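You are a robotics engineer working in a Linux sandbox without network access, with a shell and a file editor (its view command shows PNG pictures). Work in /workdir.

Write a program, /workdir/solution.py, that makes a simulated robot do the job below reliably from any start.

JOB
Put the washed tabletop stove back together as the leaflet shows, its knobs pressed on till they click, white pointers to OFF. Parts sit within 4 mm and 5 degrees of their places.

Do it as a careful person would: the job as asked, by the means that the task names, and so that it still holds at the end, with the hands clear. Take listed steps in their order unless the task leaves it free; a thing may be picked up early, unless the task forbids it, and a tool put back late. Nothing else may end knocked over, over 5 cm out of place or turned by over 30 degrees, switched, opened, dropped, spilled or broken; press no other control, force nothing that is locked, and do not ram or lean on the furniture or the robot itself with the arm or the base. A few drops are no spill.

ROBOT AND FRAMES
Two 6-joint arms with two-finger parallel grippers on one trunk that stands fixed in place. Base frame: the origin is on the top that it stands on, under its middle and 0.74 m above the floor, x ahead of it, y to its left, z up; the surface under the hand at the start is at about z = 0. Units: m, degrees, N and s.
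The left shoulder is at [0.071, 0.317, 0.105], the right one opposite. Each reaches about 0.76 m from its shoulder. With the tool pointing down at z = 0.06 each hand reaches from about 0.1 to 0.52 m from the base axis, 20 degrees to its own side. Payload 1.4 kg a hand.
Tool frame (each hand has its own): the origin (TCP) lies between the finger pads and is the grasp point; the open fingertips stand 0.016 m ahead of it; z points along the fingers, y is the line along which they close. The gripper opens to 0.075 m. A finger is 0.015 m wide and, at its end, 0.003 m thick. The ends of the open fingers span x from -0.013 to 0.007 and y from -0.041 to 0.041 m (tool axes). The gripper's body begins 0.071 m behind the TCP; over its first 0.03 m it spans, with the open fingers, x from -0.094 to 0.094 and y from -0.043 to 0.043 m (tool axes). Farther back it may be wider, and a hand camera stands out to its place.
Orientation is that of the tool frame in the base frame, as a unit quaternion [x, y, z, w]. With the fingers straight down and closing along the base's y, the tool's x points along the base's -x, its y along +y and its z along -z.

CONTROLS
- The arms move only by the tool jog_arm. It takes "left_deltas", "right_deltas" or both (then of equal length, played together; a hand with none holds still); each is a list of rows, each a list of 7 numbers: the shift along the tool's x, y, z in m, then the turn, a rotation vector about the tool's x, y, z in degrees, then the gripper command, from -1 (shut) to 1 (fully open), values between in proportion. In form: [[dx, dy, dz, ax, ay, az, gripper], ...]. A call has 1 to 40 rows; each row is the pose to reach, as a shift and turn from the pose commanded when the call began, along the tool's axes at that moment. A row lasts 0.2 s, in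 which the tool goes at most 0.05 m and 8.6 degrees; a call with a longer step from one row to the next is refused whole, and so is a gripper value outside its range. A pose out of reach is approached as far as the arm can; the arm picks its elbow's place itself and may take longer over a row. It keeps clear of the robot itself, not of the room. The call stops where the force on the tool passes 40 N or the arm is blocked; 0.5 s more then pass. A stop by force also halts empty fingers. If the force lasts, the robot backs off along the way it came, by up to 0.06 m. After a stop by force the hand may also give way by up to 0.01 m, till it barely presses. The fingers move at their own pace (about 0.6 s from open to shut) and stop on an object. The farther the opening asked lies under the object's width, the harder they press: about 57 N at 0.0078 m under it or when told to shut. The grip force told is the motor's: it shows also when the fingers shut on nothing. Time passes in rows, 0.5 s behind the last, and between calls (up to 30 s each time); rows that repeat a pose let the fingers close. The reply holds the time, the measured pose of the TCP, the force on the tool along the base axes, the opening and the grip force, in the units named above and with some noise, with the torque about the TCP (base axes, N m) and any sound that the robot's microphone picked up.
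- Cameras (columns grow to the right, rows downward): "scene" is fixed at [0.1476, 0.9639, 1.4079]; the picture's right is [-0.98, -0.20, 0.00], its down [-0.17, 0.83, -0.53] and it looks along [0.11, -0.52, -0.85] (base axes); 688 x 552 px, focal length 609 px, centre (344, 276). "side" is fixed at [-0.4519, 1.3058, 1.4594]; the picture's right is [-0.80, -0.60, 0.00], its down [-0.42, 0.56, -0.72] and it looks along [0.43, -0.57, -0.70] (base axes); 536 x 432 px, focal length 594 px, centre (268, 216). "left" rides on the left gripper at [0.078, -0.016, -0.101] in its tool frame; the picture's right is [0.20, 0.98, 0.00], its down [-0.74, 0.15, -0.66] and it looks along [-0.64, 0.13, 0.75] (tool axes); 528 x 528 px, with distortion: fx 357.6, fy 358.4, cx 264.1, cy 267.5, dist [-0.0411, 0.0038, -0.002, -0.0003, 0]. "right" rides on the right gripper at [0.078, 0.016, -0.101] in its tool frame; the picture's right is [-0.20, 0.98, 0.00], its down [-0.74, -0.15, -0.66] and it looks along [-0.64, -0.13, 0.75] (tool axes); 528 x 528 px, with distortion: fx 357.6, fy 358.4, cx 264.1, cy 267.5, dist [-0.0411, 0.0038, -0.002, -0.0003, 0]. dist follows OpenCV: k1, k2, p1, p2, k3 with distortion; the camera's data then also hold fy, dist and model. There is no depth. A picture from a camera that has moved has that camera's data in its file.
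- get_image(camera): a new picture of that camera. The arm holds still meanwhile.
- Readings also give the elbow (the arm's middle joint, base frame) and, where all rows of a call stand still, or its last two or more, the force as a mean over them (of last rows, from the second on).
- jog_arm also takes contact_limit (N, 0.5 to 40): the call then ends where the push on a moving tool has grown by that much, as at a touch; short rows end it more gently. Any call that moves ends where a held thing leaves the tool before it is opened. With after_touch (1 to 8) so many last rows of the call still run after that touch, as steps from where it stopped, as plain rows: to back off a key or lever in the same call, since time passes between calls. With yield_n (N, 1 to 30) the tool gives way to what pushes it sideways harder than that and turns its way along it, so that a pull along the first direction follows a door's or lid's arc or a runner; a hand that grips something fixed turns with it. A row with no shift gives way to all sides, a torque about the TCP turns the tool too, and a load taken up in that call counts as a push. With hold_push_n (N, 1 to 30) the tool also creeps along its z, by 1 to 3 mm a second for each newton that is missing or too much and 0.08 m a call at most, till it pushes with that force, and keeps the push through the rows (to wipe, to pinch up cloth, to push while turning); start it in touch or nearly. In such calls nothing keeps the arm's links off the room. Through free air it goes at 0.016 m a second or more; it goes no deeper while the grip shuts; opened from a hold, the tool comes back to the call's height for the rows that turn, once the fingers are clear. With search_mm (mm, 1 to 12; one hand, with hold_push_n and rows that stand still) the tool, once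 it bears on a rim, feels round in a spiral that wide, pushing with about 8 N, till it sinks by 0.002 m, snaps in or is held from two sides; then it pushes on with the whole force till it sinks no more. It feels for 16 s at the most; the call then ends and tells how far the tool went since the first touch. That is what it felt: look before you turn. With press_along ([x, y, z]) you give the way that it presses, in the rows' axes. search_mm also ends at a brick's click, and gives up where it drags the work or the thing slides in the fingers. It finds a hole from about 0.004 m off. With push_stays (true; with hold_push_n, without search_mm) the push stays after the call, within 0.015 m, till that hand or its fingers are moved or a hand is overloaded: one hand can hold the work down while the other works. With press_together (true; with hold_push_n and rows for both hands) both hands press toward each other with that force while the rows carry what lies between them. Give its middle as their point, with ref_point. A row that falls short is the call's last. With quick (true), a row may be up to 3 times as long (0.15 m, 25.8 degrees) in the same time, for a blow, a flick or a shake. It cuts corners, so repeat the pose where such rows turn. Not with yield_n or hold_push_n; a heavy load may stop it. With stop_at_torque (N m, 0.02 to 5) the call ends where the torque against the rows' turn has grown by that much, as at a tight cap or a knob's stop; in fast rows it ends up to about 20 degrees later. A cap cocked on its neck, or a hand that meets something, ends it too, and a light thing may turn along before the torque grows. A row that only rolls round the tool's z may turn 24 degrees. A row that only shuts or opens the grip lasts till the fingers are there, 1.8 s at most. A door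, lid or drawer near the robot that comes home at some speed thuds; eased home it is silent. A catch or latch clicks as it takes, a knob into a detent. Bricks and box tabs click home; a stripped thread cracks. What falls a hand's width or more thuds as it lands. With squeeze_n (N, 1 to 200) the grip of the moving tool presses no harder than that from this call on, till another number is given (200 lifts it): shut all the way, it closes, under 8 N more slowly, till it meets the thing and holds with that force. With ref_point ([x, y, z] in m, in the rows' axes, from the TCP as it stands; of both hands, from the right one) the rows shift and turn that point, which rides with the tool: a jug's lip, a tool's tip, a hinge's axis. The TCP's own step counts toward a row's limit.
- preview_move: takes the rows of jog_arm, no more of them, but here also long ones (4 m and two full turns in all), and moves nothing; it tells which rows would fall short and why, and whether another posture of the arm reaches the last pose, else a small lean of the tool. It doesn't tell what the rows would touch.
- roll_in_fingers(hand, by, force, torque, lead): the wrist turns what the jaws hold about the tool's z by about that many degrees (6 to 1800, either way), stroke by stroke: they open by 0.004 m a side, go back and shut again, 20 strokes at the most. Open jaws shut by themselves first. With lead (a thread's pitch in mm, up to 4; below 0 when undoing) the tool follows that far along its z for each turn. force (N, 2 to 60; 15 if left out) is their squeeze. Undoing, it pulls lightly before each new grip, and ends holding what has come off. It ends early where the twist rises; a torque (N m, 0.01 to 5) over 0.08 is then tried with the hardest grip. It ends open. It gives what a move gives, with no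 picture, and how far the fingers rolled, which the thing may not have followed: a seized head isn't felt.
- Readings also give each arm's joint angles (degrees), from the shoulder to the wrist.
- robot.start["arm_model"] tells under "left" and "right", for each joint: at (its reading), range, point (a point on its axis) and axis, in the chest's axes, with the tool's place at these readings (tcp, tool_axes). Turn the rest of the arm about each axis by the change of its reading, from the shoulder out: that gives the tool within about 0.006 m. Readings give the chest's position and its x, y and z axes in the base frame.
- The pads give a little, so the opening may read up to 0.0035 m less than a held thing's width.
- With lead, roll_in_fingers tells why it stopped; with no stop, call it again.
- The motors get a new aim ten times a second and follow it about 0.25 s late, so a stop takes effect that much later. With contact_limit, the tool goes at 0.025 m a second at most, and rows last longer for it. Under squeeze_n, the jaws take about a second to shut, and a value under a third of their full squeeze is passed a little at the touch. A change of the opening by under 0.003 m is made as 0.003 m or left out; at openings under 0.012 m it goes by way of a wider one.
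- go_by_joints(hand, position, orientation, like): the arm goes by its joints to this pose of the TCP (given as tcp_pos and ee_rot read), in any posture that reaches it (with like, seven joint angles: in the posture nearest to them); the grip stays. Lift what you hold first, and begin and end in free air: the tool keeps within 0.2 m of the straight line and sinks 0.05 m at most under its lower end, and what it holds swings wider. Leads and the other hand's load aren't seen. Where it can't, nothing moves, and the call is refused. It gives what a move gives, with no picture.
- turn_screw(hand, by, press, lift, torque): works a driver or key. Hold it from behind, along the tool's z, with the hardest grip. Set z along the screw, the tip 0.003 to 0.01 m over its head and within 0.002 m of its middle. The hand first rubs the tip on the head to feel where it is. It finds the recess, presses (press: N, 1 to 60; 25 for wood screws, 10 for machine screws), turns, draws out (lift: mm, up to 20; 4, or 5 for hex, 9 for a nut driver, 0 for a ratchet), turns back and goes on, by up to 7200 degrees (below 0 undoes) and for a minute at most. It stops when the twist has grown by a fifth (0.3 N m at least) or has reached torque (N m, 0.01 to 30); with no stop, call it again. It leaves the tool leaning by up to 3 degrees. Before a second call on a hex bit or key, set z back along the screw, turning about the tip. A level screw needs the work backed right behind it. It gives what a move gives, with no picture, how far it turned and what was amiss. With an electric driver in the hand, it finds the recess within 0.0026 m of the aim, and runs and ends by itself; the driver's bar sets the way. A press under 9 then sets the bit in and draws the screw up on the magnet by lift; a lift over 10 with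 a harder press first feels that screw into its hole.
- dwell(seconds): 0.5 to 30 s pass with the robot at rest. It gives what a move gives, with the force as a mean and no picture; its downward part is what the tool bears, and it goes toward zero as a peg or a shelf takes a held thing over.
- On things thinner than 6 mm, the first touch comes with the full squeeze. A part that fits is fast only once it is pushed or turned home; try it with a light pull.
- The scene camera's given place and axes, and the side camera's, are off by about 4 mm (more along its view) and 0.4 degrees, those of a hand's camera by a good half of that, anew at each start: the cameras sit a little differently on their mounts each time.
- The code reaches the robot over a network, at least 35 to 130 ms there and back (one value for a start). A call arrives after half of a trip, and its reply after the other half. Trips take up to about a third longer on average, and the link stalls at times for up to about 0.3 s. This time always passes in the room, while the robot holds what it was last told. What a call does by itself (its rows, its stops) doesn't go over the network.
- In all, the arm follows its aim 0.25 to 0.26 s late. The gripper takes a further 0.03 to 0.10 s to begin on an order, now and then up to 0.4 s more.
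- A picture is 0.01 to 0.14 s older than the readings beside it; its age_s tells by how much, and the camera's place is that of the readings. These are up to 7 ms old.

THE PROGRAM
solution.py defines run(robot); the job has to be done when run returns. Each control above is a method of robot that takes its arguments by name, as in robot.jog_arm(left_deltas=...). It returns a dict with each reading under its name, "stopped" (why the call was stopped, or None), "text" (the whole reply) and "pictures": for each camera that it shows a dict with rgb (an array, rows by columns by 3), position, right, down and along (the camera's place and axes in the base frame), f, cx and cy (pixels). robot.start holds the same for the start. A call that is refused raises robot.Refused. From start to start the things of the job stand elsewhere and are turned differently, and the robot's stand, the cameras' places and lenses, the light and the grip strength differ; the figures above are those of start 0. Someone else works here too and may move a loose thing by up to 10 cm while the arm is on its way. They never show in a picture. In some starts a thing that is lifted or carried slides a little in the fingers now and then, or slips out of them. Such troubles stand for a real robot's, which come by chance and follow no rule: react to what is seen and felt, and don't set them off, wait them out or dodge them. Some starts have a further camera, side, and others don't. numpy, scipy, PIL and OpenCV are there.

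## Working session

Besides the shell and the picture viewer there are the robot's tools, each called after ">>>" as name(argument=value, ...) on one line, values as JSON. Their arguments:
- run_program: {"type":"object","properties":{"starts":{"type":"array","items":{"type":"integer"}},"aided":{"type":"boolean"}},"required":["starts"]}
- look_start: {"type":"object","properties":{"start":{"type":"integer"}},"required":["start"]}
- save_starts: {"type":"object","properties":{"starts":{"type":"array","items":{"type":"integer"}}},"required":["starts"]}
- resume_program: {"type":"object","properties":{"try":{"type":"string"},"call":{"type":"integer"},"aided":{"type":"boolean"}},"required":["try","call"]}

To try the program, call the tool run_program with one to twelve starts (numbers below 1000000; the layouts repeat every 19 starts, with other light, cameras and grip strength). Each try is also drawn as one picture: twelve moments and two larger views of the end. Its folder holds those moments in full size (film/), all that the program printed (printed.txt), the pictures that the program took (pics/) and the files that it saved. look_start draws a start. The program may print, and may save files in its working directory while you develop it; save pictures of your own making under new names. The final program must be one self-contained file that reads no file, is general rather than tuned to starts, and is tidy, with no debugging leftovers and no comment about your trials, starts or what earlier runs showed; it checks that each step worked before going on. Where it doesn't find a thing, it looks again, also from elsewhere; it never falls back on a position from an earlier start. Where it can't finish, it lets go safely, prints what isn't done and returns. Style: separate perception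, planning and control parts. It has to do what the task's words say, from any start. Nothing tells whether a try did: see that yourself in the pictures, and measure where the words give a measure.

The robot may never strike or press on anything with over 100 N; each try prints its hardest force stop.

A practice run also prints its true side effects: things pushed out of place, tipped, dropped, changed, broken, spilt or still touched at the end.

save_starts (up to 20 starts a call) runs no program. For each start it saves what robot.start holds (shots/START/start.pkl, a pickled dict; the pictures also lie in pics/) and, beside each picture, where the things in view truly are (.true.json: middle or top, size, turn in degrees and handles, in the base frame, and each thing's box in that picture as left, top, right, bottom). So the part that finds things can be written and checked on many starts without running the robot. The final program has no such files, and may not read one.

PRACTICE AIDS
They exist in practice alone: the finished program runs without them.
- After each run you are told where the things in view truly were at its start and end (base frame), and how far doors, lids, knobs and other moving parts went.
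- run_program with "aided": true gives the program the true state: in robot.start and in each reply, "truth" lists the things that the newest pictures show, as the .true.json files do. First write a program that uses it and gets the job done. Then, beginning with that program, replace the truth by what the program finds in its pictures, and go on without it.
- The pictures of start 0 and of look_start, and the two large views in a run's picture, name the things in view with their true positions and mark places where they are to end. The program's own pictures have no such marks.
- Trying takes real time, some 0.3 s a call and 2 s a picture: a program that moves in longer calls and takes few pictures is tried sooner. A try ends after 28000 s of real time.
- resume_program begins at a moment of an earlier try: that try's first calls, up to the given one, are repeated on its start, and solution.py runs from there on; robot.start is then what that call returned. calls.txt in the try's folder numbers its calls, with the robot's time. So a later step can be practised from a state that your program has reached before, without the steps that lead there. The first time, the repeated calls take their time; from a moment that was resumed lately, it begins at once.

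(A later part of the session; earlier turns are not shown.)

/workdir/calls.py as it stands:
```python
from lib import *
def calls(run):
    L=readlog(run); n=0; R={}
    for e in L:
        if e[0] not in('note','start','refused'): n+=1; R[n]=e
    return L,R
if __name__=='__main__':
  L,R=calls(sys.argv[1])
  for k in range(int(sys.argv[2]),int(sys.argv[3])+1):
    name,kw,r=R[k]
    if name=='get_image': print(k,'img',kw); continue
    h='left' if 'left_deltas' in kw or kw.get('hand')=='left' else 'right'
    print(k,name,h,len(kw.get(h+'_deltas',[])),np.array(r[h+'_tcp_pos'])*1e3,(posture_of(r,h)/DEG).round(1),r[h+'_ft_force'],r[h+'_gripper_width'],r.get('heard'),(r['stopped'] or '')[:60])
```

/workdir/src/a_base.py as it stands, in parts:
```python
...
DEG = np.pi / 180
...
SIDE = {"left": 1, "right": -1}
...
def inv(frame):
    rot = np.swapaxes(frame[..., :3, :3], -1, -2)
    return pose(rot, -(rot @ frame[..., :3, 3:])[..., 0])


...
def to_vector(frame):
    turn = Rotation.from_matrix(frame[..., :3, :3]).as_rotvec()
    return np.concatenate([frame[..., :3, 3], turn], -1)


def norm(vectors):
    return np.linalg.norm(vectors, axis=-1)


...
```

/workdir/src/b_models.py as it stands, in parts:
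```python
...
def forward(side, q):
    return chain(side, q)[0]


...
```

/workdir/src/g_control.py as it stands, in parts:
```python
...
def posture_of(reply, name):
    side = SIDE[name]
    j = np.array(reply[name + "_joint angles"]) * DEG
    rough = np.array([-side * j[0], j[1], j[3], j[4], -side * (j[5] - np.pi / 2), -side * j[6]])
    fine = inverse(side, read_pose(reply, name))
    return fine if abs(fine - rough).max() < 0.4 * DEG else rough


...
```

```bash
cd /workdir; for s in 223 242; do echo == $s; cut -c1-170 runs/025_start$s/dev.txt | grep -v '^   \(seat\|rests\|width\)' | head -120; done
```

```text
== 223
 37    leaflet [184.9 -14.  -53.    0.1  30.   -0.5]
 70  lacking ['medium flame cover'] 15
 74    under 0.82 [ 0.6  0.1  0.   0.1 -0.5 -1. ]
 74  > knob 2 left final cost 3.1 lean 16 
 78    reach [ 0.   0.5 -0.5]
 80    width 0.029
 82    hold 0.73 [-0.  -0.2 -0.2  0.9  0.  -0.4]
 85    hold 0.78 [ 0.2 -0.3 -0.6  0.5  0.1 -0.4]
 85    seat [-1.4  0.1 -0.6] [-1.6  0.1 -0.6]
 94    down [-1.   0.4  9.2 -0.8 -0.1  0.1]
 95   STOP 95 stopped in row 6 (left hand): it sank and bears again, or is held from two sides; the commanded pose is now the measured one
 95    feel stopped in row 6 (left hand): it sank and bears again, or is held from two sides; the commanded pose is now the measured one None
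 96    down [ 1.2 -0.8  2.1 -0.9 -0.4 -0.3]
 97    press None None
 99    press None None
103    hold 0.75 [ 0.6  0.6  0.4  1.1  0.2 -0. ]
103    seat [ 0.1  0.6 -0.3] [-0.1  0.6 -0.3]
112    down [-0.1 -1.3  1.9 -0.6 -0.2  0.1]
112    down [-0.1 -1.3  1.9 -0.6 -0.2  0.1]
113    press None None
115    press None None
119    hold 0.75 [-0.2 -0.2  0.5  0.5 -0.  -0.2]
119    seat [0.1 0.4 0.1] [-0.   0.4  0. ]
128    down [-0.1 -1.5  2.1 -0.8  0.2 -0.2]
128    down [-0.1 -1.5  2.1 -0.8  0.2 -0.2]
129    press None None
131    press None None
135    hold 0.78 [-0.1  0.2 -0.2  0.7  0.2  0.3]
135    seat [-0.3  0.2 -0.1] [-0.5  0.2 -0.2]
144    down [-0.  -1.1  1.9 -0.5  0.   0.1]
144    down [-0.  -1.1  1.9 -0.5  0.   0.1]
145    press None None
147    press None None
149 Setback: the knob doesn't go home
152    hold 0.78 [ 0.3  0.2  0.1  0.7 -0.2 -0.2]
168    under 0.84 [ 1.3 -1.5 -0.  -0.1  0.4 -0.5]
168  > knob 2 right final cost 0.3 lean 0 
174    reach [ 0.4 -0.3 -0.3]
176    width 0.0109
178    hold 0.85 [-0.8 -0.4  0.1  0.   0.1 -0.6]
180    hold 0.83 [-0.3  0.  -0.   0.  -0.2 -0.4]
180    seat [-0.3 -0.7  0.2] [-0.4 -0.7  0.2]
189    down [ 0.3  1.1  0.8  0.2 -0.1 -0.1]
189    down [ 0.3  1.1  0.8  0.2 -0.1 -0.1]
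190    press None snap
195    rests 0.86 [ 0.4  0.6 -0.   0.4  0.3  0.4]
201    under 0.84 [-1.   0.4 -0.9  0.1 -0.  -0.3]
201  > knob 1 left final cost 0.9 lean 0 
207    reach [-0.5  0.  -0.4]
209    width 0.0109
211    hold 0.83 [-0.3 -0.3  0.3  0.4 -0.3 -0.6]
214    hold 0.88 [-0.3 -0.2  0.   0.3 -0.3  0.8]
214    seat [-1.  -1.7  0.5] [-1.2 -1.7  0.5]
221    down [ 0.2 -0.4  1.8 -0.1 -0.1  0.2]
221    down [ 0.2 -0.4  1.8 -0.1 -0.1  0.2]
222    press None snap
227    rests 0.86 [ 1.   0.7 -0.4 -0.2  0.5 -1.5]
232    under 0.87 [-0.4  0.6 -2.5  2.  -0.1  0.7]
232  > knob 0 left stop cost 11.5 lean 22 snug
236    reach [  7.3  -0.4 -11.6]
237 Setback: the left arm was held up: out of reach
239   STOP 239 stopped (left hand): the arm was blocked (arm near the robot's body); the commanded pose is now the measured one
246    under 0.87 [-0.7  1.5 -0.8  0.5 -0.6 -0.5]
246  > knob 0 left stop cost 13.2 lean 22 snug
250    reach [ 7.4  1.3 -8.2]
251 Setback: the left arm was held up: out of reach
253   STOP 253 stopped (left hand): the arm was blocked (arm near the robot's body); the commanded pose is now the measured one
254 Setback: the left arm was held up: out of reach
260    under 0.88 [-0.6  1.6 -0.5  0.7 -0.8 -0.1]
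260  > knob 0 left stop cost 15.2 lean 22 snug
264    reach [ 6.9  1.1 -9. ]
265 Setback: the left arm was held up: out of reach
267   STOP 267 stopped (left hand): the arm was blocked (arm near the robot's body); the commanded pose is now the measured one
268 Setback: the left arm was held up: out of reach
274    under 0.89 [-0.8  1.8 -1.2  1.  -0.9 -0.3]
274  > knob 0 left stop cost 17.3 lean 22 snug
278    reach [  7.4  -0.5 -11. ]
279 Setback: the left arm was held up: out of reach
281   STOP 281 stopped (left hand): the arm was blocked (arm near the robot's body); the commanded pose is now the measured one
287 Setback: the left arm was held up: out of reach
287 Setback: no knob could be put on
287    inspect
291    rests 0.8 [ 0.5  0.3 -0.4 -0.7 -0.9 -0.2]
291    rests 0.78 [ 0.5  0.9 -0.1 -0.7 -1.5 -0.3]
297 Setback: the left arm was held up: out of reach
304    under 0.88 [-0.8  2.6 -1.3  0.8 -0.4 -0.7]
304  > knob 0 left stop cost 22.1 lean 25 snug
308    reach [ 4.4  0.8 -5.6]
309 Setback: the left arm was held up: out of reach
310 REFUSED go_by_joints it found no way there; nothing moved
318    under 0.88 [-0.5  2.1 -1.1  0.7 -0.9 -0.5]
318  > knob 0 left stop cost 24.6 lean 22 snug
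324    reach [ 6.9  0.8 -7.5]
325 Setback: the left arm was held up: out of reach
327   STOP 327 stopped (left hand): the arm was blocked (arm near the robot's body); the commanded pose is now the measured one
328 Setback: the left arm was held up: out of reach
334    under 0.86 [-0.2  1.9 -0.6  0.5 -0.8 -0.2]
334  > knob 0 left stop cost 26.5 lean 22 snug
338    reach [  8.4  -0.9 -12.2]
339 Setback: the left arm was held up: out of reach
341   STOP 341 stopped (left hand): the arm was blocked (arm near the robot's body); the commanded pose is now the measured one
348    under 0.85 [-0.9  1.9 -1.2  0.4 -0.8 -0.8]
348  > knob 0 left stop cost 28.5 lean 26 snug
352    reach [ 3.7  1.6 -4.8]
353 Setback: the left arm was held up: out of reach
353 Setback: no knob could be put on
353    inspect
353 REFUSED go_by_joints it found no way there; nothing moved
356    rests 0.8 [ 0.3  0.4 -0.3 -0.5  0.1  0.7]
356    rests 0.75 [ 0.5  0.9  0.1 -0.1 -2.  -0.5]
365 Setback: the left arm was held up: out of reach
371 Setback: the left arm was held up: out of reach
372 REFUSED go_by_joints it found no way there; nothing moved
377 Setback: the left arm was held up: out of reach
384    under 0.89 [-0.2  2.1 -0.5 -0.2 -0.8 -0.1]
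384  > knob 0 left stop cost 35.2 lean 22 snug
390    reach [ 7.2  0.3 -9. ]
391 Setback: the left arm was held up: out of reach
393   STOP 393 stopped (left hand): the arm was blocked (arm near the robot's body); the commanded pose is now the measured one
399 Setback: the left arm was held up: out of reach
== 242
 37    leaflet [186.1 -15.1 -53.   -0.1  30.    0.2]
 70  lacking ['medium flame cover'] 15
 74    under 0.83 [ 0.6 -0.7  0.3  0.2 -0.5 -1. ]
 74  > knob 2 left final cost 3.0 lean 16 
 78    reach [-0.1 -0.6  0. ]
 80    width 0.0289
 82    hold 0.84 [-0.1 -0.3 -0.2  1.3  0.4 -0.3]
 85    hold 0.78 [ 0.5  0.5 -0.1  0.7 -0.  -0.3]
 85    seat [-1.  -0.  -0.3] [-1.2 -0.1 -0.4]
 94    down [ 0.6 -0.7  1.9 -0.7 -0.5  0.1]
 94    down [ 0.6 -0.7  1.9 -0.7 -0.5  0.1]
 95    press None None
 97    press None None
101    hold 0.78 [-0.1  0.3  0.1  0.9  0.1  0.2]
101    seat [ 0.7  0.5 -0.6] [ 0.6  0.4 -0.7]
106    down [-0.8 -1.1  2.2 -0.5 -0.3 -0. ]
106    down [-0.8 -1.1  2.2 -0.5 -0.3 -0. ]
107    press None None
109    press None None
113    hold 0.78 [ 0.2  0.4 -0.3  0.6  0.   0. ]
113    seat [ 0.1  0.7 -0.6] [-0.1  0.5 -0.7]
118    down [-0.2 -1.1  2.  -0.7 -0.1  0.2]
118    down [-0.2 -1.1  2.  -0.7 -0.1  0.2]
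119    press None None
121    press None None
125    hold 0.78 [-0.1 -0.3  0.2  0.2 -0.2 -0.3]
125    seat [ 0.   0.4 -0.7] [-0.2  0.3 -0.8]
134    down [-0.4 -1.3  2.1 -0.4 -0.3 -0. ]
134    down [-0.4 -1.3  2.1 -0.4 -0.3 -0. ]
135    press None None
137    press None None
139 Setback: the knob doesn't go home
142    hold 0.78 [-0.5 -0.2  0.   0.2  0.2 -0. ]
158    under 0.86 [ 0.7 -1.2  0.1  0.4  0.9 -0.7]
158  > knob 2 right final cost 0.2 lean 0 
162    reach [ 1.1 -1.1  0.6]
164    width 0.0109
166    hold 0.87 [-1.3 -0.4 -0.1 -0.2  0.1 -0.6]
168    hold 0.85 [ 0.  -0.2  0.2 -0.1 -0.  -0.5]
168    seat [ 0.3 -0.1  0.2] [ 0.2 -0.1  0.2]
173    down [ 0.4  1.   1.   0.  -0.2  0.3]
173    down [ 0.4  1.   1.   0.  -0.2  0.3]
174    press None snap
179    rests 0.86 [ 0.3  0.4 -0.1  0.2  0.6  0.2]
185    under 0.84 [-1.4  0.3 -1.5 -0.2  0.4  0.1]
185  > knob 1 left final cost 0.9 lean 0 
189    reach [0.2 0.7 0.1]
191    width 0.0109
193    hold 0.87 [ 0.1  0.4  0.4  0.9 -0.1 -0.1]
196    hold 0.89 [ 0.5 -0.4 -0.3 -0.1 -0.2  0.2]
196    seat [-0.6 -0.9  0.1] [-0.9 -0.9  0.1]
205    down [-0.4 -0.5  2.  -0.3 -0.  -0. ]
205    down [-0.4 -0.5  2.  -0.3 -0.  -0. ]
206    press None snap
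211    rests 0.87 [ 0.4  0.4  0.2  0.2  0.4 -0.3]
217    under 0.89 [ 0.4  1.9  0.1  0.6 -1.3  0.7]
217  > knob 0 left stop cost 11.3 lean 22 snug
221    reach [ 6.9  2.  -7.3]
222 Setback: the left arm was held up: out of reach
223 REFUSED go_by_joints it found no way there; nothing moved
231    under 0.88 [ 0.2  1.4 -0.6 -0.2 -1.2 -0.8]
231  > knob 0 left stop cost 13.2 lean 21 snug
235    reach [ 7.3  1.5 -8.6]
236 Setback: the left arm was held up: out of reach
238   STOP 238 stopped (left hand): the arm was blocked (arm near the robot's body); the commanded pose is now the measured one
245    under 0.89 [ 0.4  1.3 -0.6 -0.2 -1.1 -1.1]
245  > knob 0 left stop cost 15.0 lean 22 snug
249    reach [ 5.8  1.7 -7.5]
250 Setback: the left arm was held up: out of reach
259    under 0.89 [ 0.3  1.3 -0.5  0.2 -1.1 -0.3]
259  > knob 0 left stop cost 17.0 lean 22 snug
263    reach [ 5.8  2.  -6.4]
264 Setback: the left arm was held up: out of reach
265 REFUSED go_by_joints it found no way there; nothing moved
272 Setback: the left arm was held up: out of reach
272 Setback: no knob could be put on
272    inspect
276    rests 0.81 [ 0.4  0.4 -0.5 -0.6 -0.6 -0.1]
276    rests 0.82 [ 0.6  1.3  0.   1.2 -2.  -1. ]
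283    under 0.88 [ 1.1  2.5  0.8 -1.9 -0.1  0.5]
283  > knob 0 left stop cost 20.9 lean 25 snug
287    reach [ 0.9  1.8 -3.6]
289    width 0.0293
291    hold 0.8 [-0.7 -0.4 -0.7  1.3  0.5 -0.4]
293    hold 0.84 [-0.2 -0.1  0.2  0.6  1.4  0.4]
302    rests 0.9 [-0.  -2.6  0.3  0.7 -0.3  1.3]
306    under 0.85 [-0.1 -0.4  0.9  0.4 -1.3  1.1]
306  > knob 0 left final cost 0.1 lean 0 
312    reach [ 0.1 -0.1  0. ]
314    width 0.0109
316    hold 0.81 [ 0.6  0.3 -0.  -0.1  0.   0. ]
318    hold 0.86 [ 0.3  0.1 -0.1  0.   0.3  0.2]
318    seat [ 0.2 -1.3 -0. ] [ 0.1 -1.4 -0.1]
327    down [-0.2 -0.6  2.2 -0.3 -0.1  0.1]
327    down [-0.2 -0.6  2.2 -0.3 -0.1  0.1]
328    press None snap
333    rests 0.84 [0.3 0.4 0.8 0.4 0.2 1.4]
333    inspect
336    rests 0.81 [ 0.4  0.3 -0.2 -0.8 -0.5 -0.2]
336    rests 0.84 [ 0.3  1.6 -0.3  0.9 -0.1  4.2]
339    rests 0.87 [ 0.2 -0.3  0.1  0.6 -0.5  0.7]
340 Not put on: drip bowl, drip bowl, drip bowl, large flame ring, small flame ring, medium flame ring, large flame cover, small flame cover, medium flame cover, pot supp
340 cpu 219 clock 959.2
```

```bash
cd /workdir; export OMP_NUM_THREADS=1; python3 calls.py 025_start242 93 100; python3 calls.py 025_start242 172 176;  python3 calls.py 025_start242 204 208; python3 - <<'E'
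from calls import *
L,R=calls('025_start242')
for k in (95,96,97,174,206,219,220,221,222,223,224):
    print(k,R[k][0],{a:b for a,b in R[k][1].items() if 'deltas' not in a}); print('   ',R[k][2]['text'][:420].replace('\n',' | '))
E
```

```text
93 jog_arm left 5 [ 189.2 -149.2  140.7] [-73.8  37.7  50.5  71.9   5.5  20.1] [-2.8, 10.4, -5.4] 0.0289 None 
94 jog_arm left 16 [ 183.1 -154.9   98.2] [-75.1  35.8  63.6  60.1   4.1  18.7] [1.4, -5.2, 3.1] 0.0289 None 
95 jog_arm left 12 [ 182.1 -154.    95.7] [-75.2  31.7  71.3  53.2   4.   18.6] [0.0, 0.1, 18.4] 0.0289 None 
96 go_by_joints left 0 [ 182.7 -153.5   98.3] [-75.1  31.4  71.3  53.3   4.1  18.7] [-0.2, -0.6, 3.0] 0.0289 None 
97 jog_arm left 12 [ 182.6 -152.8   95.2] [-75.1  28.2  77.6  47.2   4.1  18.5] [-1.5, 6.0, 24.0] 0.0289 None 
98 go_by_joints left 0 [ 183.5 -152.3   97.7] [-75.   28.   77.4  47.6   4.1  18.6] [0.7, 3.6, 1.0] 0.0289 None 
99 jog_arm left 9 [ 184.2 -148.3  136.8] [-74.8  27.9  68.5  56.8   4.   18.7] [-1.1, 3.7, -3.1] 0.0289 None 
100 jog_arm left 8 [ 184.9 -152.2  138.6] [-74.8  37.4  51.6  70.6   4.2  18.9] [-1.8, 6.2, -2.9] 0.0289 None 
172 jog_arm right 5 [ 183.5 -160.1  131.4] [ 39.6 -10.4 112.9  78.5  -1.4  34.5] [0.2, 0.8, -1.6] 0.0109 None 
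173 jog_arm right 16 [ 180.  -151.2   89.1] [ 41.3  -8.3 121.   69.   -2.3  35.8] [2.0, 0.8, 5.4] 0.0109 None 
174 jog_arm right 12 [ 179.6 -150.6   86.9] [ 41.3  -8.9 121.9  68.   -2.6  35.9] [4.5, 1.5, 22.4] 0.0109 snap 
175 go_by_joints right 0 [ 180.  -151.5   88. ] [ 41.1  -9.1 121.8  68.2  -2.6  35.7] [2.2, 1.9, 2.4] 0.0109 None 
176 jog_arm right 4 [ 180.5 -145.7   88.8] [ 41.2  -9.2 121.7  67.3  -3.7  36.1] [0.6, -0.3, 0.1] 0.0328 None 
204 jog_arm left 5 [180.4 -12.8 136.3] [-75.1   7.2  94.3  75.5   1.9 110.4] [-0.3, -3.6, 0.5] 0.0109 None 
205 jog_arm left 16 [177.  -17.7  92.8] [-76.4   8.7 102.6  65.8   0.9 109.1] [1.1, 0.2, 4.6] 0.0109 None 
206 jog_arm left 12 [177.2 -17.   90.5] [-76.8   7.4 105.   63.4   0.  108.7] [-2.0, -0.2, 20.5] 0.0109 snap 
207 go_by_joints left 0 [177.1 -16.7  91.9] [-76.8   7.1 104.9  63.5   0.1 108.9] [0.8, -0.3, 0.0] 0.0109 None 
208 jog_arm left 4 [178.  -22.5  93.3] [-76.8   7.  105.   62.1   0.2 108.9] [0.6, -0.6, 1.0] 0.0328 None 
95 jog_arm {'hold_push_n': 22, 'press_along': [np.float64(0.31859692521116983), np.float64(-0.015214419826365982), np.float64(0.9477681787627896)]}
    clock: 256.4 | left_tcp_pos: [0.1821, -0.154, 0.0957] | left_ee_rot: [0.719, 0.662, -0.128, 0.165] | left_ft_force: [0.0, 0.1, 18.4] | left_mean force: [1.02, -2.6, 14.58] | left_wrist_torque: [0.36, 0.23, -0.05] | left_gripper_width: 0.0289 | left_grip_force: 58.7 | left_joint angles: [75.2, 31.7, 0.0, 71.4, 53.1, 86.0, -18.6] | left_elbow: [0.1011, 0.1471, 0.3298] | right_tcp_pos: [0.1234, -0.5378, 0.2008] | right_ee_rot: [0.601, 0.787,
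96 go_by_joints {'hand': 'left', 'position': [0.18210000000000004, -0.154, 0.09570000000000004], 'orientation': [0.7194267466286646, 0.6623929155329291, -0.12807597158340625, 0.16509793211923462], 'like': [75.2, 31.7, 0.0, 71.4, 53.1, 86.0, -18.6]}
    clock: 257.3 | left_tcp_pos: [0.1827, -0.1535, 0.0983] | left_ee_rot: [0.719, 0.662, -0.129, 0.167] | left_ft_force: [-0.2, -0.6, 3.0] | left_wrist_torque: [0.03, 0.06, -0.01] | left_gripper_width: 0.0289 | left_grip_force: 59.3 | left_joint angles: [75.1, 31.4, 0.0, 71.2, 53.3, 85.9, -18.7] | left_elbow: [0.1001, 0.1479, 0.33] | right_tcp_pos: [0.1234, -0.5378, 0.2008] | right_ee_rot: [0.601, 0.787, -0.085, 0.108] | right_ft_force: [-0.5
97 jog_arm {'hold_push_n': 30, 'press_along': [np.float64(0.31859692521116983), np.float64(-0.015214419826365982), np.float64(0.9477681787627896)]}
    clock: 260.3 | left_tcp_pos: [0.1826, -0.1528, 0.0952] | left_ee_rot: [0.714, 0.659, -0.141, 0.189] | left_ft_force: [-1.5, 6.0, 24.0] | left_mean force: [-0.01, 0.89, 17.37] | left_wrist_torque: [0.59, 0.17, -0.05] | left_gripper_width: 0.0289 | left_grip_force: 58.4 | left_joint angles: [75.1, 28.3, 0.0, 77.4, 47.4, 86.0, -18.5] | left_elbow: [0.097, 0.1598, 0.3369] | right_tcp_pos: [0.1234, -0.5378, 0.2008] | right_ee_rot: [0.602, 0.78
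174 jog_arm {'hold_push_n': 22, 'press_along': [np.float64(0.005451147874176242), np.float64(-0.005048549458080495), np.float64(0.9999723981866817)]}
    clock: 438.4 | left_tcp_pos: [0.1259, 0.5408, 0.1994] | left_ee_rot: [-0.599, 0.789, 0.085, 0.11] | left_ft_force: [0.9, 1.3, 0.5] | left_mean force: [0.59, 1.44, 0.58] | left_wrist_torque: [0.03, 0.0, -0.01] | left_gripper_width: 0.0511 | left_grip_force: 0.2 | left_joint angles: [-74.7, -7.5, 0.0, 93.8, 77.8, 90.1, -0.2] | left_elbow: [0.0562, 0.2859, 0.3671] | right_tcp_pos: [0.1796, -0.1506, 0.0869] | right_ee_rot: [-0.047, 0.999, 0.0
206 jog_arm {'hold_push_n': 22, 'press_along': [np.float64(-0.0005231381302380372), np.float64(-0.019392444466596704), np.float64(0.9998118120046926)]}
    clock: 530.3 | left_tcp_pos: [0.1772, -0.017, 0.0905] | left_ee_rot: [0.998, -0.048, 0.01, 0.036] | left_ft_force: [-2.0, -0.2, 20.5] | left_mean force: [-0.95, -0.99, 18.94] | left_wrist_torque: [0.73, 0.53, 0.02] | left_gripper_width: 0.0109 | left_grip_force: 59.6 | left_joint angles: [76.7, 7.3, 0.0, 105.0, 63.3, 89.9, -108.8] | left_elbow: [0.072, 0.2479, 0.367] | right_tcp_pos: [0.1256, -0.5389, 0.201] | right_ee_rot: [0.605, 0.784,
219 jog_arm {}
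    clock: 579.3 | left_tcp_pos: [0.123, 0.3553, 0.0511] | left_ee_rot: [0.025, 0.982, -0.129, -0.135] | left_ft_force: [0.2, 0.0, 1.7] | left_wrist_torque: [-0.03, -0.03, 0.07] | left_gripper_width: 0.041 | left_grip_force: 0.1 | left_joint angles: [-31.6, -10.4, 0.0, 137.9, 73.7, 86.2, -35.3] | left_elbow: [0.0361, 0.285, 0.3649] | right_tcp_pos: [0.1252, -0.5393, 0.2011] | right_ee_rot: [0.605, 0.784, -0.084, 0.111] | right_ft_force: [-0.3
220 jog_arm {}
    clock: 581.0 | left_tcp_pos: [0.1245, 0.3502, 0.0651] | left_ee_rot: [0.024, 0.983, -0.128, -0.132] | left_ft_force: [-0.4, 0.5, -2.6] | left_wrist_torque: [0.05, 0.0, -0.06] | left_gripper_width: 0.041 | left_grip_force: 0.0 | left_joint angles: [-30.1, -12.4, 0.0, 135.8, 77.4, 85.4, -33.7] | left_elbow: [0.0278, 0.282, 0.363] | right_tcp_pos: [0.1252, -0.5393, 0.2011] | right_ee_rot: [0.605, 0.784, -0.084, 0.111] | right_ft_force: [0.5,
221 jog_arm {}
    clock: 584.8 | left_tcp_pos: [0.1176, 0.3591, 0.0422] | left_ee_rot: [0.035, 0.981, -0.12, -0.149] | left_ft_force: [2.5, 3.6, 5.7] | left_wrist_torque: [-0.56, 0.51, -0.05] | left_gripper_width: 0.041 | left_grip_force: 0.1 | left_joint angles: [-31.5, -9.2, 0.0, 139.6, 71.6, 88.0, -36.0] | left_elbow: [0.0409, 0.288, 0.366] | right_tcp_pos: [0.1252, -0.5393, 0.2011] | right_ee_rot: [0.605, 0.784, -0.084, 0.111] | right_ft_force: [0.6, 0
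222 jog_arm {}
    clock: 586.2 | left_tcp_pos: [0.1176, 0.3583, 0.0581] | left_ee_rot: [0.036, 0.981, -0.119, -0.151] | left_ft_force: [-0.4, 0.0, -1.7] | left_wrist_torque: [0.01, -0.03, -0.06] | left_gripper_width: 0.041 | left_grip_force: 0.1 | left_joint angles: [-31.1, -10.9, 0.0, 137.1, 75.9, 88.1, -35.7] | left_elbow: [0.0339, 0.2849, 0.3641] | left hand out of reach, approached as far as the arm can: row 4 (row 4: the arm would meet the robot's
223 jog_arm {}
    clock: 587.9 | left_tcp_pos: [0.1179, 0.3587, 0.0593] | left_ee_rot: [0.037, 0.982, -0.115, -0.146] | left_ft_force: [-1.0, -0.4, -1.8] | left_mean force: [-1.05, -0.37, -1.57] | left_wrist_torque: [0.04, -0.01, -0.02] | left_gripper_width: 0.0749 | left_grip_force: 0.2 | left_joint angles: [-31.2, -11.7, 0.0, 137.1, 76.0, 88.1, -35.7] | left_elbow: [0.0311, 0.283, 0.364] | right_tcp_pos: [0.1252, -0.5393, 0.2011] | right_ee_rot: [0.605, 
224 jog_arm {}
    clock: 594.3 | left_tcp_pos: [0.1814, 0.3962, 0.1343] | left_ee_rot: [0.769, -0.639, -0.007, -0.015] | left_ft_force: [1.2, 1.3, 2.1] | left_wrist_torque: [-0.03, -0.04, -0.03] | left_gripper_width: 0.0749 | left_grip_force: 0.1 | left_joint angles: [-50.1, -21.9, 0.0, 119.8, 80.4, 90.8, 50.4] | left_elbow: [0.0101, 0.2399, 0.3499] | right_tcp_pos: [0.1252, -0.5393, 0.2011] | right_ee_rot: [0.605, 0.784, -0.084, 0.111] | right_ft_force: [
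```

```bash
cd /workdir; export OMP_NUM_THREADS=1; cat > st1.py <<'E'
from calls import *
import glob,os
for d in sorted(glob.glob('runs/02[0-5]_*')+glob.glob('runs/018_*')):
    run=os.path.basename(d)
    if not os.path.exists(d+'/log.pk'): continue
    try: L,R=calls(run)
    except Exception as e: continue
    out=[]
    for k,(name,kw,r) in R.items():
        if name=='jog_arm' and kw.get('hold_push_n',0)>15:
            h='left' if 'left_deltas' in kw else 'right'
            pa=np.array(kw['press_along']); 
            q0=posture_of(R[k-1][2],h); q1=posture_of(r,h)
            T0=forward(SIDE[h],q0);T1=forward(SIDE[h],q1)
            out.append('%s%+.0f/%+.0f y%.0f F%.0f rot%.1f %s'%(h[0],np.arcsin(pa[0])/DEG,np.arcsin(pa[1])/DEG,T1[1,3]*1e3,r[h+'_ft_force'][2],norm(to_vector(inv(T0)@T1)[3:])/DEG,'Y' if r.get('heard') else 'NO'))
    print(run[:3],run[9:],' | '.join(out[:7]))
E
timeout 550 python3 st1.py
```

```text
018 60 
018 63 
018 65 
018 68 
018 70 
018 71 
018 72 
018 74 
020 133 l-0/-0 y-55 F21 rot2.2 Y | l-1/+0 y93 F22 rot1.1 Y | l+0/+0 y243 F22 rot0.7 Y
020 134 
020 136 r+16/+0 y-348 F23 rot0.6 Y | r-0/-0 y-197 F22 rot0.8 Y | l+9/+1 y-48 F20 rot2.8 Y
020 138 
020 139 l+16/-1 y-38 F20 rot3.3 Y | l+0/+1 y103 F23 rot1.6 Y
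020 140 l+8/-1 y-48 F20 rot2.5 Y | l+0/+0 y98 F23 rot1.4 Y | l+0/+0 y245 F24 rot0.5 Y
020 141 l+8/-1 y-37 F21 rot2.8 Y | l-0/+0 y107 F22 rot1.9 Y | l+1/+0 y250 F23 rot0.6 Y
020 143 l+8/-0 y-41 F20 rot2.8 Y | l+0/+0 y100 F22 rot1.6 Y | l+0/-0 y241 F23 rot1.1 Y
020 144 l+8/+0 y-68 F21 rot2.1 Y | l-0/-0 y80 F22 rot1.1 Y | l-0/-0 y234 F22 rot0.2 Y
020 147 r+8/-0 y-151 F22 rot1.1 Y | l+1/-1 y-17 F23 rot2.1 Y
020 148 
020 70 l-1/-0 y-17 F20 rot1.8 Y | l-0/+1 y132 F23 rot0.9 Y | l-1/-1 y285 F23 rot0.7 Y
024 153 
024 155 
024 157 
024 158 l+16/+0 y-38 F20 rot3.1 Y | l-14/-1 y106 F22 rot1.8 NO | l-14/-1 y107 F31 rot0.6 NO | l-14/-1 y108 F22 rot2.0 NO | l-14/-1 y109 F31 rot0.6 NO | l+8/+0 y104 F23 rot1.7 Y | l+8/-0 y241 F26 rot1.0 Y
024 166 r+1/+1 y-151 F23 rot0.8 Y | l-0/-0 y-11 F21 rot1.9 Y
024 167 
024 172 
024 176 
024 185 l+17/-1 y-153 F20 rot3.4 Y | l+0/+0 y-17 F22 rot2.0 Y
025 191 
025 193 
025 195 
025 196 l+15/+1 y-36 F20 rot3.5 Y | l-0/-0 y103 F22 rot1.8 Y | l+8/+0 y241 F24 rot1.2 Y
025 204 l+17/-1 y-154 F19 rot3.3 Y | l+1/-1 y-10 F22 rot1.9 Y | l-0/+0 y139 F24 rot0.7 Y
025 205 
025 223 l+18/-0 y-152 F18 rot3.1 NO | l+18/-0 y-151 F24 rot2.8 NO | l+19/-1 y-152 F18 rot3.3 NO | l+19/-1 y-151 F21 rot3.1 NO | l+19/-0 y-152 F18 rot3.5 NO | l+19/-0 y-151 F24 rot2.8 NO | l+20/-0 y-152 F18 rot3.7 NO
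025 242 l+19/-1 y-154 F18 rot3.3 NO | l+19/-1 y-153 F24 rot2.9 NO | l+19/-1 y-154 F18 rot3.4 NO | l+19/-1 y-152 F24 rot2.9 NO | l+20/-1 y-154 F18 rot3.2 NO | l+20/-1 y-152 F24 rot2.8 NO | l+20/-1 y-153 F18 rot3.5 NO
```

```bash
cd /workdir; export OMP_NUM_THREADS=1; for r in 024_start158 024_start185 025_start204 025_start196 020_start139 020_start136; do echo $r; grep -E '> knob|width|down|press|hold|Setback' runs/$r/dev.txt | awk '/> knob/{p=1} p' | uniq | head -24 | cut -c1-110; done
```

```text
024_start158
 76  > knob 2 left final cost 1.9 lean 16
 82    width 0.0111
 84    hold 0.83 [ 1.5  0.8  0.3  0.1 -0.5 -0.5]
 86    hold 0.79 [ 0.1 -0.1  0.1  0.1 -0.   0.3]
 91    down [ 0.6 -0.1  0.9  0.2 -0.3 -0.2]
 92    press None snap
101  > knob 1 left final cost 1.4 lean 12
107    width 0.0111
109    hold 0.79 [ 0.  -0.4 -0.3  0.5  0.3 -0.4]
112    hold 0.82 [-0.1 -0.7 -0.4 -0.5  0.3  0.3]
117    down [ 1.3  0.1  9.4 -0.3 -1.   0.4]
118    down [ 3.2  0.9  9.6 -1.8 -4.9  0. ]
122    hold 0.82 [ 0.1 -0.  -0.5  0.1  0.2  0.1]
131    down [ 0.5  1.1  8.7  0.1 -0.7  0.1]
132    down [ 2.1  0.8  9.2 -1.5 -2.3  0.1]
136    hold 0.81 [-0.1 -0.  -0.3  0.1  0.1 -0.1]
145    down [ 1.   0.2  8.6 -0.7 -1.1  0.1]
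146    down [-0.8 -0.9  1.8  0.4 -5.8  1.2]
147    press None None
148    press None None
152    hold 0.83 [-0.5  0.3 -0.5  0.2  0.6 -0.1]
161    down [ 0.7  1.2  8.  -0.1 -0.8 -0. ]
162    down [-3.   0.1  3.8 -1.  -4.5  0.8]
163    press None None
024_start185
 70  > knob 2 left final cost 3.1 lean 16
 78    width 0.029
 80    hold 0.75 [ 1.  -0.1  0.3  0.5  0.2 -0.7]
 83    hold 0.76 [-0.8 -0.4 -0.3  0.8  0.3 -0.3]
 92    down [ 0.3 -0.9  1.7 -0.1 -0.3  0.1]
 93    press None snap
102 Setback: the knob isn't under the hand
108  > knob 1 left final cost 0.9 lean 0
114    width 0.0109
116    hold 0.86 [-0.9 -0.5  0.4 -0.  -0.3 -0.1]
119    hold 0.9 [-0.4  0.2  0.3  0.3  0.1  0.2]
122    down [-0.2 -0.4  2.   0.4 -0.2 -0. ]
123    press None snap
131 Setback: the knob can't be gripped
135 Setback: the knob can't be gripped
139 Setback: the knob can't be gripped
143 Setback: the knob can't be gripped
147 Setback: the knob can't be gripped
147 Setback: no knob could be put on
155 Setback: the knob can't be gripped
159 Setback: the knob can't be gripped
163 Setback: the knob can't be gripped
167 Setback: the knob can't be gripped
171 Setback: the knob can't be gripped
025_start204
 74  > knob 2 left final cost 3.0 lean 16 
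 84    width 0.029
 86    hold 0.8 [-0.   0.1  0.5  0.8  0.3  0.2]
 89    hold 0.75 [-0.1  0.5 -0.4  0.6  0.1 -0. ]
 98    down [ 0.3 -0.6  1.5 -0.2 -0.3  0.1]
 99    press None snap
108 Setback: the knob isn't under the hand
114  > knob 1 left final cost 1.9 lean 0 
120    width 0.0305
122    hold 0.75 [-0.   0.3 -0.   0.3 -0.2 -1.4]
125    hold 0.73 [-0.1  0.4  0.2  0.4  0.8  0.1]
134    down [-0.1 -0.4  0.4 -0.2 -0.2  0.2]
135    press None snap
145  > knob 0 left stop cost 11.0 lean 22 snug
152 Setback: the fingers didn't get down to the knob
160  > knob 0 left stop cost 13.0 lean 22 snug
165 Setback: the left arm was held up: out of reach
174  > knob 0 left stop cost 14.9 lean 22 snug
181 Setback: the fingers didn't get down to the knob
183 Setback: the left arm was held up: stopped in row 1 (left hand): the arm was blocked (arm near the robot's
189  > knob 0 left stop cost 17.0 lean 25 snug
194 Setback: the left arm was held up: out of reach
203  > knob 0 left stop cost 18.6 lean 25 snug
208 Setback: the left arm was held up: out of reach
025_start196
 74  > knob 2 left final cost 2.0 lean 16 
 80    width 0.011
 82    hold 0.82 [ 1.5  0.4  0.6  0.4  0.1 -0.5]
 84    hold 0.77 [ 0.4 -0.3 -0.   0.1 -0.4  0.1]
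 93    down [-0.6 -0.3  9.5 -0.6 -0.   0.1]
 95    down [ 1.8  0.3  1.8 -0.5 -0.5 -0.8]
 96    press None snap
106  > knob 1 left final cost 0.8 lean 0 
112    width 0.011
114    hold 0.85 [ 0.4  0.1  0.5 -0.4  0.1 -0.1]
116    hold 0.81 [ 0.4 -0.2 -0.5  0.1 -0.1 -0. ]
125    down [-0.8  0.   9.9 -0.6 -0.1  0. ]
127    down [-1.4 -0.3 10.2 -1.7  1.4 -0.5]
130    hold 0.83 [ 0.2 -0.2 -0.4  0.2 -0.   0.1]
139    down [-0.1 -0.6  1.8 -0.1  0.1 -0.1]
140    press None snap
149  > knob 0 left final cost 2.0 lean 8 
157    width 0.011
159    hold 0.84 [ 1.   0.4  0.9  0.4  0.2 -0.5]
162    hold 0.83 [ 0.2  0.3 -0.2 -0.1 -0.1 -0.6]
171    down [ 0.5 -0.3  1.5  0.2  0.1  0.4]
172    press None snap
020_start139
557  > knob 2 left final cost 2.0 lean 16
562    width 0.0109
564    hold 0.82 [ 1.6  0.7  0.2  0.  -0.2 -0. ]
566    hold 0.75 [-0.5 -0.5  0.2 -1.   0.5  0.3]
571    down [ 0.5 -0.5  0.9 -0.1 -0.1 -0.3]
572    press None snap
580 Setback: the left arm was held up: out of reach
585  > knob 1 left final cost 1.0 lean 0
590    width 0.0109
592    hold 0.83 [1.7 0.  0.7 0.1 0.1 0.1]
595    hold 0.77 [ 0.3  0.5 -0.6  0.   0.1  0.7]
602    down [-0.  -0.6  1.6 -0.2  0.1  0.1]
603    press None snap
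611 Setback: the left arm was held up: out of reach
616  > knob 0 left final cost 4.4 lean 0
621    width 0.0109
623    hold 0.79 [ 1.2  0.3  0.4  0.1 -0.3  0.8]
624 Setback: the left arm was held up: out of reach
625 Setback: the left arm was held up: out of reach
626 Setback: the left arm was held up: out of reach
627 Setback: the left arm was held up: out of reach
628 Setback: the left arm was held up: out of reach
630 Setback: the left arm was held up: out of reach
632 Setback: the left arm was held up: out of reach
020_start136
756  > knob 2 right final cost 1.0 lean 16
763    width 0.011
765    hold 0.8 [ 0.3 -0.7  1.2 -0.3 -0.2 -1.4]
767    hold 0.72 [ 0.8  0.2  0.5  0.7 -0.4  0.5]
776    down [-0.2 -0.4  2.3 -0.1 -0.1 -0.2]
777    press None snap
787  > knob 1 left stop cost 3.2 lean 8
794    width 0.011
796    hold 0.84 [ 0.4 -0.3  0.6 -0.  -0.1  0.2]
798    hold 0.8 [ 0.5 -0.2  0.4  0.2 -0.4  0.8]
814  > knob 1 right final cost 0.3 lean 0
819    width 0.0108
821    hold 0.76 [ 0.  -0.2  0.2  0.2 -0.2 -0.1]
823    hold 0.79 [ 1.1 -0.4  0.3 -0.2 -0.  -0.3]
830    down [ 0.7  0.9  0.9 -0.  -0.3  0.1]
831    press None snap
840 Setback: the left arm was held up: out of reach
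844 Setback: the left arm was held up: out of reach
848 Setback: the left arm was held up: out of reach
852 Setback: the left arm was held up: out of reach
857  > knob 0 left final cost 4.7 lean 8
864    width 0.0306
866    hold 0.69 [ 0.9 -0.5  0.2 -0.3  0.4 -1. ]
868    hold 0.7 [ 0.1  0.6 -0.6  1.6 -0.1  1.5]
```

```bash
cd /workdir; export OMP_NUM_THREADS=1; cat k14.py; sed -n 1,182p src/a_base.py; tail -32 runs/025_start223/dev.txt | cut -c1-120; sed -n '/> knob 0/,$p' runs/025_start204/dev.txt | cut -c1-120 | grep -v under | head -40
```

```text
from lib import *
S,KF,E,T_=pickle.load(open('k14.pkl','rb')); M={h:ArmModel(SIDE[h],E[h][1],E[h][0]) for h in SIDE}; LF=pickle.load(open('leaflets.pkl','rb'))[14]
B=fixtures(S,LF)+fittings(S)+[(KN[n].shape,f) for n,f in T_]
def space(h):
    o='left' if h=='right' else 'right'
    return Space(M[h],B,arm_points(SIDE[o],parking(Space(M[o],B,np.array([[0,0,5.]]),0.05))),0.05)
"""Reassemble the tabletop stove with two arms.

Sections: geometry, models, perception, planning, control, task.
Lengths are in metres, angles in radians, poses are 4x4 matrices.
"""
import contextlib
import dataclasses
import functools

import cv2
import numpy as np
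from scipy.spatial.transform import Rotation

cv2.setNumThreads(1)

# ======================================================================
# Geometry
# ======================================================================
MM = 0.001
DEG = np.pi / 180
UP = np.array([0.0, 0.0, 1.0])
SIDE = {"left": 1, "right": -1}


def axis_rotation(axis, angle):
    """Rotation matrices about a coordinate axis; angle may be an array."""
    angle = np.asarray(angle, float)
    i, j = (axis + 1) % 3, (axis + 2) % 3
    rot = np.zeros(angle.shape + (3, 3))
    rot[..., axis, axis] = 1
    rot[..., i, i] = rot[..., j, j] = np.cos(angle)
    rot[..., j, i] = np.sin(angle)
    rot[..., i, j] = -rot[..., j, i]
    return rot


def rot_x(angle):
    return axis_rotation(0, angle)


def rot_y(angle):
    return axis_rotation(1, angle)


def rot_z(angle):
    return axis_rotation(2, angle)


def pose(rot=np.eye(3), pos=(0, 0, 0)):
    rot, pos = np.asarray(rot, float), np.asarray(pos, float)
    out = np.zeros(np.broadcast_shapes(rot.shape[:-2], pos.shape[:-1]) + (4, 4))
    out[..., :3, :3], out[..., :3, 3], out[..., 3, 3] = rot, pos, 1
    return out


def shift(x=0.0, y=0.0, z=0.0):
    return pose(pos=(x, y, z))


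def inv(frame):
    rot = np.swapaxes(frame[..., :3, :3], -1, -2)
    return pose(rot, -(rot @ frame[..., :3, 3:])[..., 0])


def apply(frame, points):
    """Points (n, 3) taken through one pose or through a stack of poses."""
    return np.asarray(points) @ np.swapaxes(frame[..., :3, :3], -1, -2) + (
        frame[:3, 3] if frame.ndim == 2 else frame[..., None, :3, 3])


def from_vector(vector):
    """Pose from a shift and a rotation vector."""
    vector = np.array(vector, float)
    return pose(Rotation.from_rotvec(vector[..., 3:]).as_matrix(), vector[..., :3])


def to_vector(frame):
    turn = Rotation.from_matrix(frame[..., :3, :3]).as_rotvec()
    return np.concatenate([frame[..., :3, 3], turn], -1)


def norm(vectors):
    return np.linalg.norm(vectors, axis=-1)


def unit(vectors):
    return vectors / np.maximum(norm(vectors)[..., None], 1e-12)


def yaw_of(frame):
    return np.arctan2(frame[1, 0] - frame[0, 1], frame[0, 0] + frame[1, 1])


def tilt_of(frame):
    return np.arccos(np.clip(frame[2, 2], -1, 1))


def tool_rotation(yaw, lean):
    """Fingers down, leaning forward by lean towards the compass direction yaw."""
    return rot_z(yaw) @ rot_y(-np.asarray(lean)) @ np.diag([-1.0, 1.0, -1.0])


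class Shape:
    """A union of upright tubes (r_in, r_out, z0, z1) and boxes (yaw, x0, x1, y0, y1, z0, z1)."""

    def __init__(self, tubes=(), boxes=()):
        self.tubes = np.array(tubes, float).reshape(-1, 4) * MM
        boxes = np.array(boxes, float).reshape(-1, 7)
        self.turns = rot_z(boxes[:, 0] * DEG)
        self.low, self.high = boxes[:, 1::2] * MM, boxes[:, 2::2] * MM
        reach = [np.hypot(r, max(abs(a), abs(b))) for _, r, a, b in self.tubes]
        self.reach = max(reach + list(norm(np.maximum(abs(self.low), abs(self.high)))))

    def distance(self, points):
        """Signed distance of the points from the surface."""
        best = np.full(points.shape[:-1], np.inf)
        radial = np.hypot(points[..., 0], points[..., 1])
        for r_in, r_out, z0, z1 in self.tubes:
            a = np.maximum(radial - r_out, r_in - radial) if r_in else radial - r_out
            b = np.maximum(points[..., 2] - z1, z0 - points[..., 2])
            outer = np.hypot(np.maximum(a, 0), np.maximum(b, 0))
            best = np.minimum(best, outer + np.minimum(np.maximum(a, b), 0))
        for turn, low, high in zip(self.turns, self.low, self.high):
            gap = abs(points @ turn - (low + high) / 2) - (high - low) / 2
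            best = np.minimum(best, norm(np.maximum(gap, 0)) + np.minimum(gap.max(-1), 0))
        return best

    def hit(self, eye, rays):
        """For rays eye + t * ray, the first t inside the shape (inf where they miss)."""
        rays = np.where(abs(rays) < 1e-9, 1e-9, rays)
        best = np.full(len(rays), np.inf)
        a = rays[:, 0] ** 2 + rays[:, 1] ** 2
        mid = -(rays[:, :2] @ eye[:2]) / a
        near = mid ** 2 - eye[:2] @ eye[:2] / a
        for r_in, r_out, z0, z1 in self.tubes:
            t0, t1 = (z0 - eye[2]) / rays[:, 2], (z1 - eye[2]) / rays[:, 2]
            outer = np.sqrt(np.maximum(near + r_out ** 2 / a, 0))
            inner = np.sqrt(np.maximum(near + r_in ** 2 / a, 0))
            enter = np.maximum(np.minimum(t0, t1), mid - outer)
            enter = np.where(abs(enter - mid) < inner, mid + inner, enter)
            leave = np.minimum(np.maximum(t0, t1), mid + outer)
            best = np.where((enter < leave) & (leave > 0), np.minimum(best, enter), best)
        for turn, low, high in zip(self.turns, self.low, self.high):
            origin, along = eye @ turn, rays @ turn + 1e-12
            t0, t1 = (low - origin) / along, (high - origin) / along
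            enter, leave = np.minimum(t0, t1).max(1), np.maximum(t0, t1).min(1)
            best = np.where((enter < leave) & (leave > 0), np.minimum(best, enter), best)
        return best

    def edges(self, eye, step, like=None):
        """Points and tangents on all edges, and on the tubes' outlines as seen from eye."""
        like = like or self
        points, tangents = [], []

        def add_line(a, b, length):
            count = max(1, int(length / step))
            points.append(a + np.outer((np.arange(count) + 0.5) / count, b - a))
            tangents.append(np.tile(unit(b - a), (count, 1)))

        for (r_in, r_out, z0, z1), size in zip(self.tubes, like.tubes):
            for radius, nominal in ((r_in, size[0]), (r_out, size[1])):
                if nominal > 0:
                    angle = np.linspace(0, 2 * np.pi, int(2 * np.pi * nominal / step), False)
                    c, s = np.cos(angle), np.sin(angle)
                    for z in (z0, z1) if size[3] - size[2] > 2.5 * MM else (z1,):
                        points.append(np.stack([radius * c, radius * s, 0 * c + z], 1))
                        tangents.append(np.stack([-s, c, 0 * c], 1))
            spread = np.arccos(min(1.0, r_out / max(norm(eye[:2]), 1e-6)))
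            for angle in np.arctan2(eye[1], eye[0]) + np.array([-spread, spread]):
                foot = np.array([r_out * np.cos(angle), r_out * np.sin(angle), z0])
                add_line(foot, foot + UP * (z1 - z0), size[3] - size[2])
        for turn, low, high, size in zip(self.turns, self.low, self.high, like.high - like.low):
            for axis in np.nonzero(size > step)[0]:
                for corner in range(4):
                    a = low.copy()
                    for bit in (0, 1):
                        if corner >> bit & 1:
                            a[(axis + 1 + bit) % 3] = high[(axis + 1 + bit) % 3]
                    b = a.copy()
                    b[axis] = high[axis]
                    add_line(turn @ a, turn @ b, size[axis])
        return np.vstack(points), np.vstack(tangents)
403    rests 0.76 [ 0.4  0.7  0.  -1.2 -1.6 -0.2]
409 Setback: the left arm was held up: out of reach
410 REFUSED go_by_joints it found no way there; nothing moved
416    under 0.86 [-0.5  2.5 -0.9  0.7 -0.4 -0.2]
416  > knob 0 left stop cost 39.4 lean 26 snug
420    reach [ 4.5  0.7 -6.9]
421 Setback: the left arm was held up: out of reach
429 Setback: the left arm was held up: out of reach
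436    under 0.86 [-0.4  2.2 -1.3  0.6 -0.7 -0.5]
436  > knob 0 left stop cost 43.0 lean 26 snug
440    reach [ 4.4  2.1 -3.3]
442    width 0.0296
444    hold 0.79 [-1.8 -0.4 -0.7  1.2  1.3  1. ]
446    hold 0.84 [-0.4  0.2  0.4  0.6  0.9  0.5]
459    rests 0.89 [-0.2 -1.2  0.6  0.6  0.1  3.9]
463    under 0.84 [ 0.6 -0.2  0.1 -0.2 -0.8  0.6]
463  > knob 0 left final cost 0.1 lean 0 
467    reach [-0.2 -0.  -0.1]
469    width 0.011
471    hold 0.79 [ 0.4  0.2 -0.3  0.2 -0.1 -0.3]
473    hold 0.85 [0.  0.2 0.1 0.  0.2 0.9]
473    seat [-0.6 -1.3  0.2] [-0.7 -1.4  0.2]
480    down [ 0.9 -0.7  1.7 -0.  -0.2  0. ]
480    down [ 0.9 -0.7  1.7 -0.  -0.2  0. ]
481    press None snap
486    rests 0.88 [ 0.8  0.2  0.4 -0.1  0.4  0.1]
486    inspect
489    rests 0.82 [ 0.5  0.4 -0.3 -0.5 -1.   0.1]
491    rests 0.79 [ 0.1  0.3  0.4 -0.8 -0.4 -1.6]
494    rests 0.88 [ 0.1 -0.4  0.3  0.4 -0.7  0.3]
495 Not put on: drip bowl, drip bowl, drip bowl, large flame ring, small flame ring, medium flame ring, large flame cove
495 cpu 421 clock 1460.2
145  > knob 0 left stop cost 11.0 lean 22 snug
151    reach [ 5.5  2.5 -4.4]
152 Setback: the fingers didn't get down to the knob
160  > knob 0 left stop cost 13.0 lean 22 snug
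164    reach [  5.9  -0.7 -10.9]
165 Setback: the left arm was held up: out of reach
167   STOP 167 stopped (left hand): the arm was blocked (arm near the robot's body); the commanded pose is now the measu
174  > knob 0 left stop cost 14.9 lean 22 snug
180    reach [ 6.6  1.9 -7.8]
181 Setback: the fingers didn't get down to the knob
183   STOP 183 stopped in row 1 (left hand): the arm was blocked (arm near the robot's body); the commanded pose is now 
183 Setback: the left arm was held up: stopped in row 1 (left hand): the arm was blocked (arm near the robot's body); th
183 REFUSED go_by_joints it found no way there; nothing moved
189  > knob 0 left stop cost 17.0 lean 25 snug
193    reach [ 6.6  0.  -6.4]
194 Setback: the left arm was held up: out of reach
195 REFUSED go_by_joints it found no way there; nothing moved
203  > knob 0 left stop cost 18.6 lean 25 snug
207    reach [ 4.8 -0.6 -8.8]
208 Setback: the left arm was held up: out of reach
208 Setback: no knob could be put on
208    inspect
208 REFUSED go_by_joints it found no way there; nothing moved
211    rests 0.87 [ 0.2  0.3 -0.4 -0.4  0.6  1.3]
211    rests 0.85 [ 0.1  0.1  0.4 -1.3 -0.3  0.4]
220 Setback: the left arm was held up: out of reach
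227  > knob 0 left stop cost 22.4 lean 25 snug
231    reach [ 3.6  3.3 -1.9]
233    width 0.029
235    hold 0.8 [-0.3  0.5  0.6  3.2  0.5  0.1]
237    hold 0.8 [-0.1 -0.2 -0.3 -0.  -0.  -0.4]
250    rests 0.82 [-1.1  1.6  0.9  0.3  0.1 -1.9]
256  > knob 0 left final cost 0.1 lean 0 
262    reach [-1.1  0.1  0.8]
264    width 0.011
266    hold 0.78 [ 0.4  0.3 -0.5  0.1 -0.   0.8]
268    hold 0.9 [ 0.5 -0.3 -0.2 -0.1  0.1  0.6]
268    seat [-0.4 -1.4  0.2] [-0.6 -1.5  0.3]
277    down [ 0.4 -0.   1.2 -0.   0.3  0.2]
277    down [ 0.4 -0.   1.2 -0.   0.3  0.2]
```

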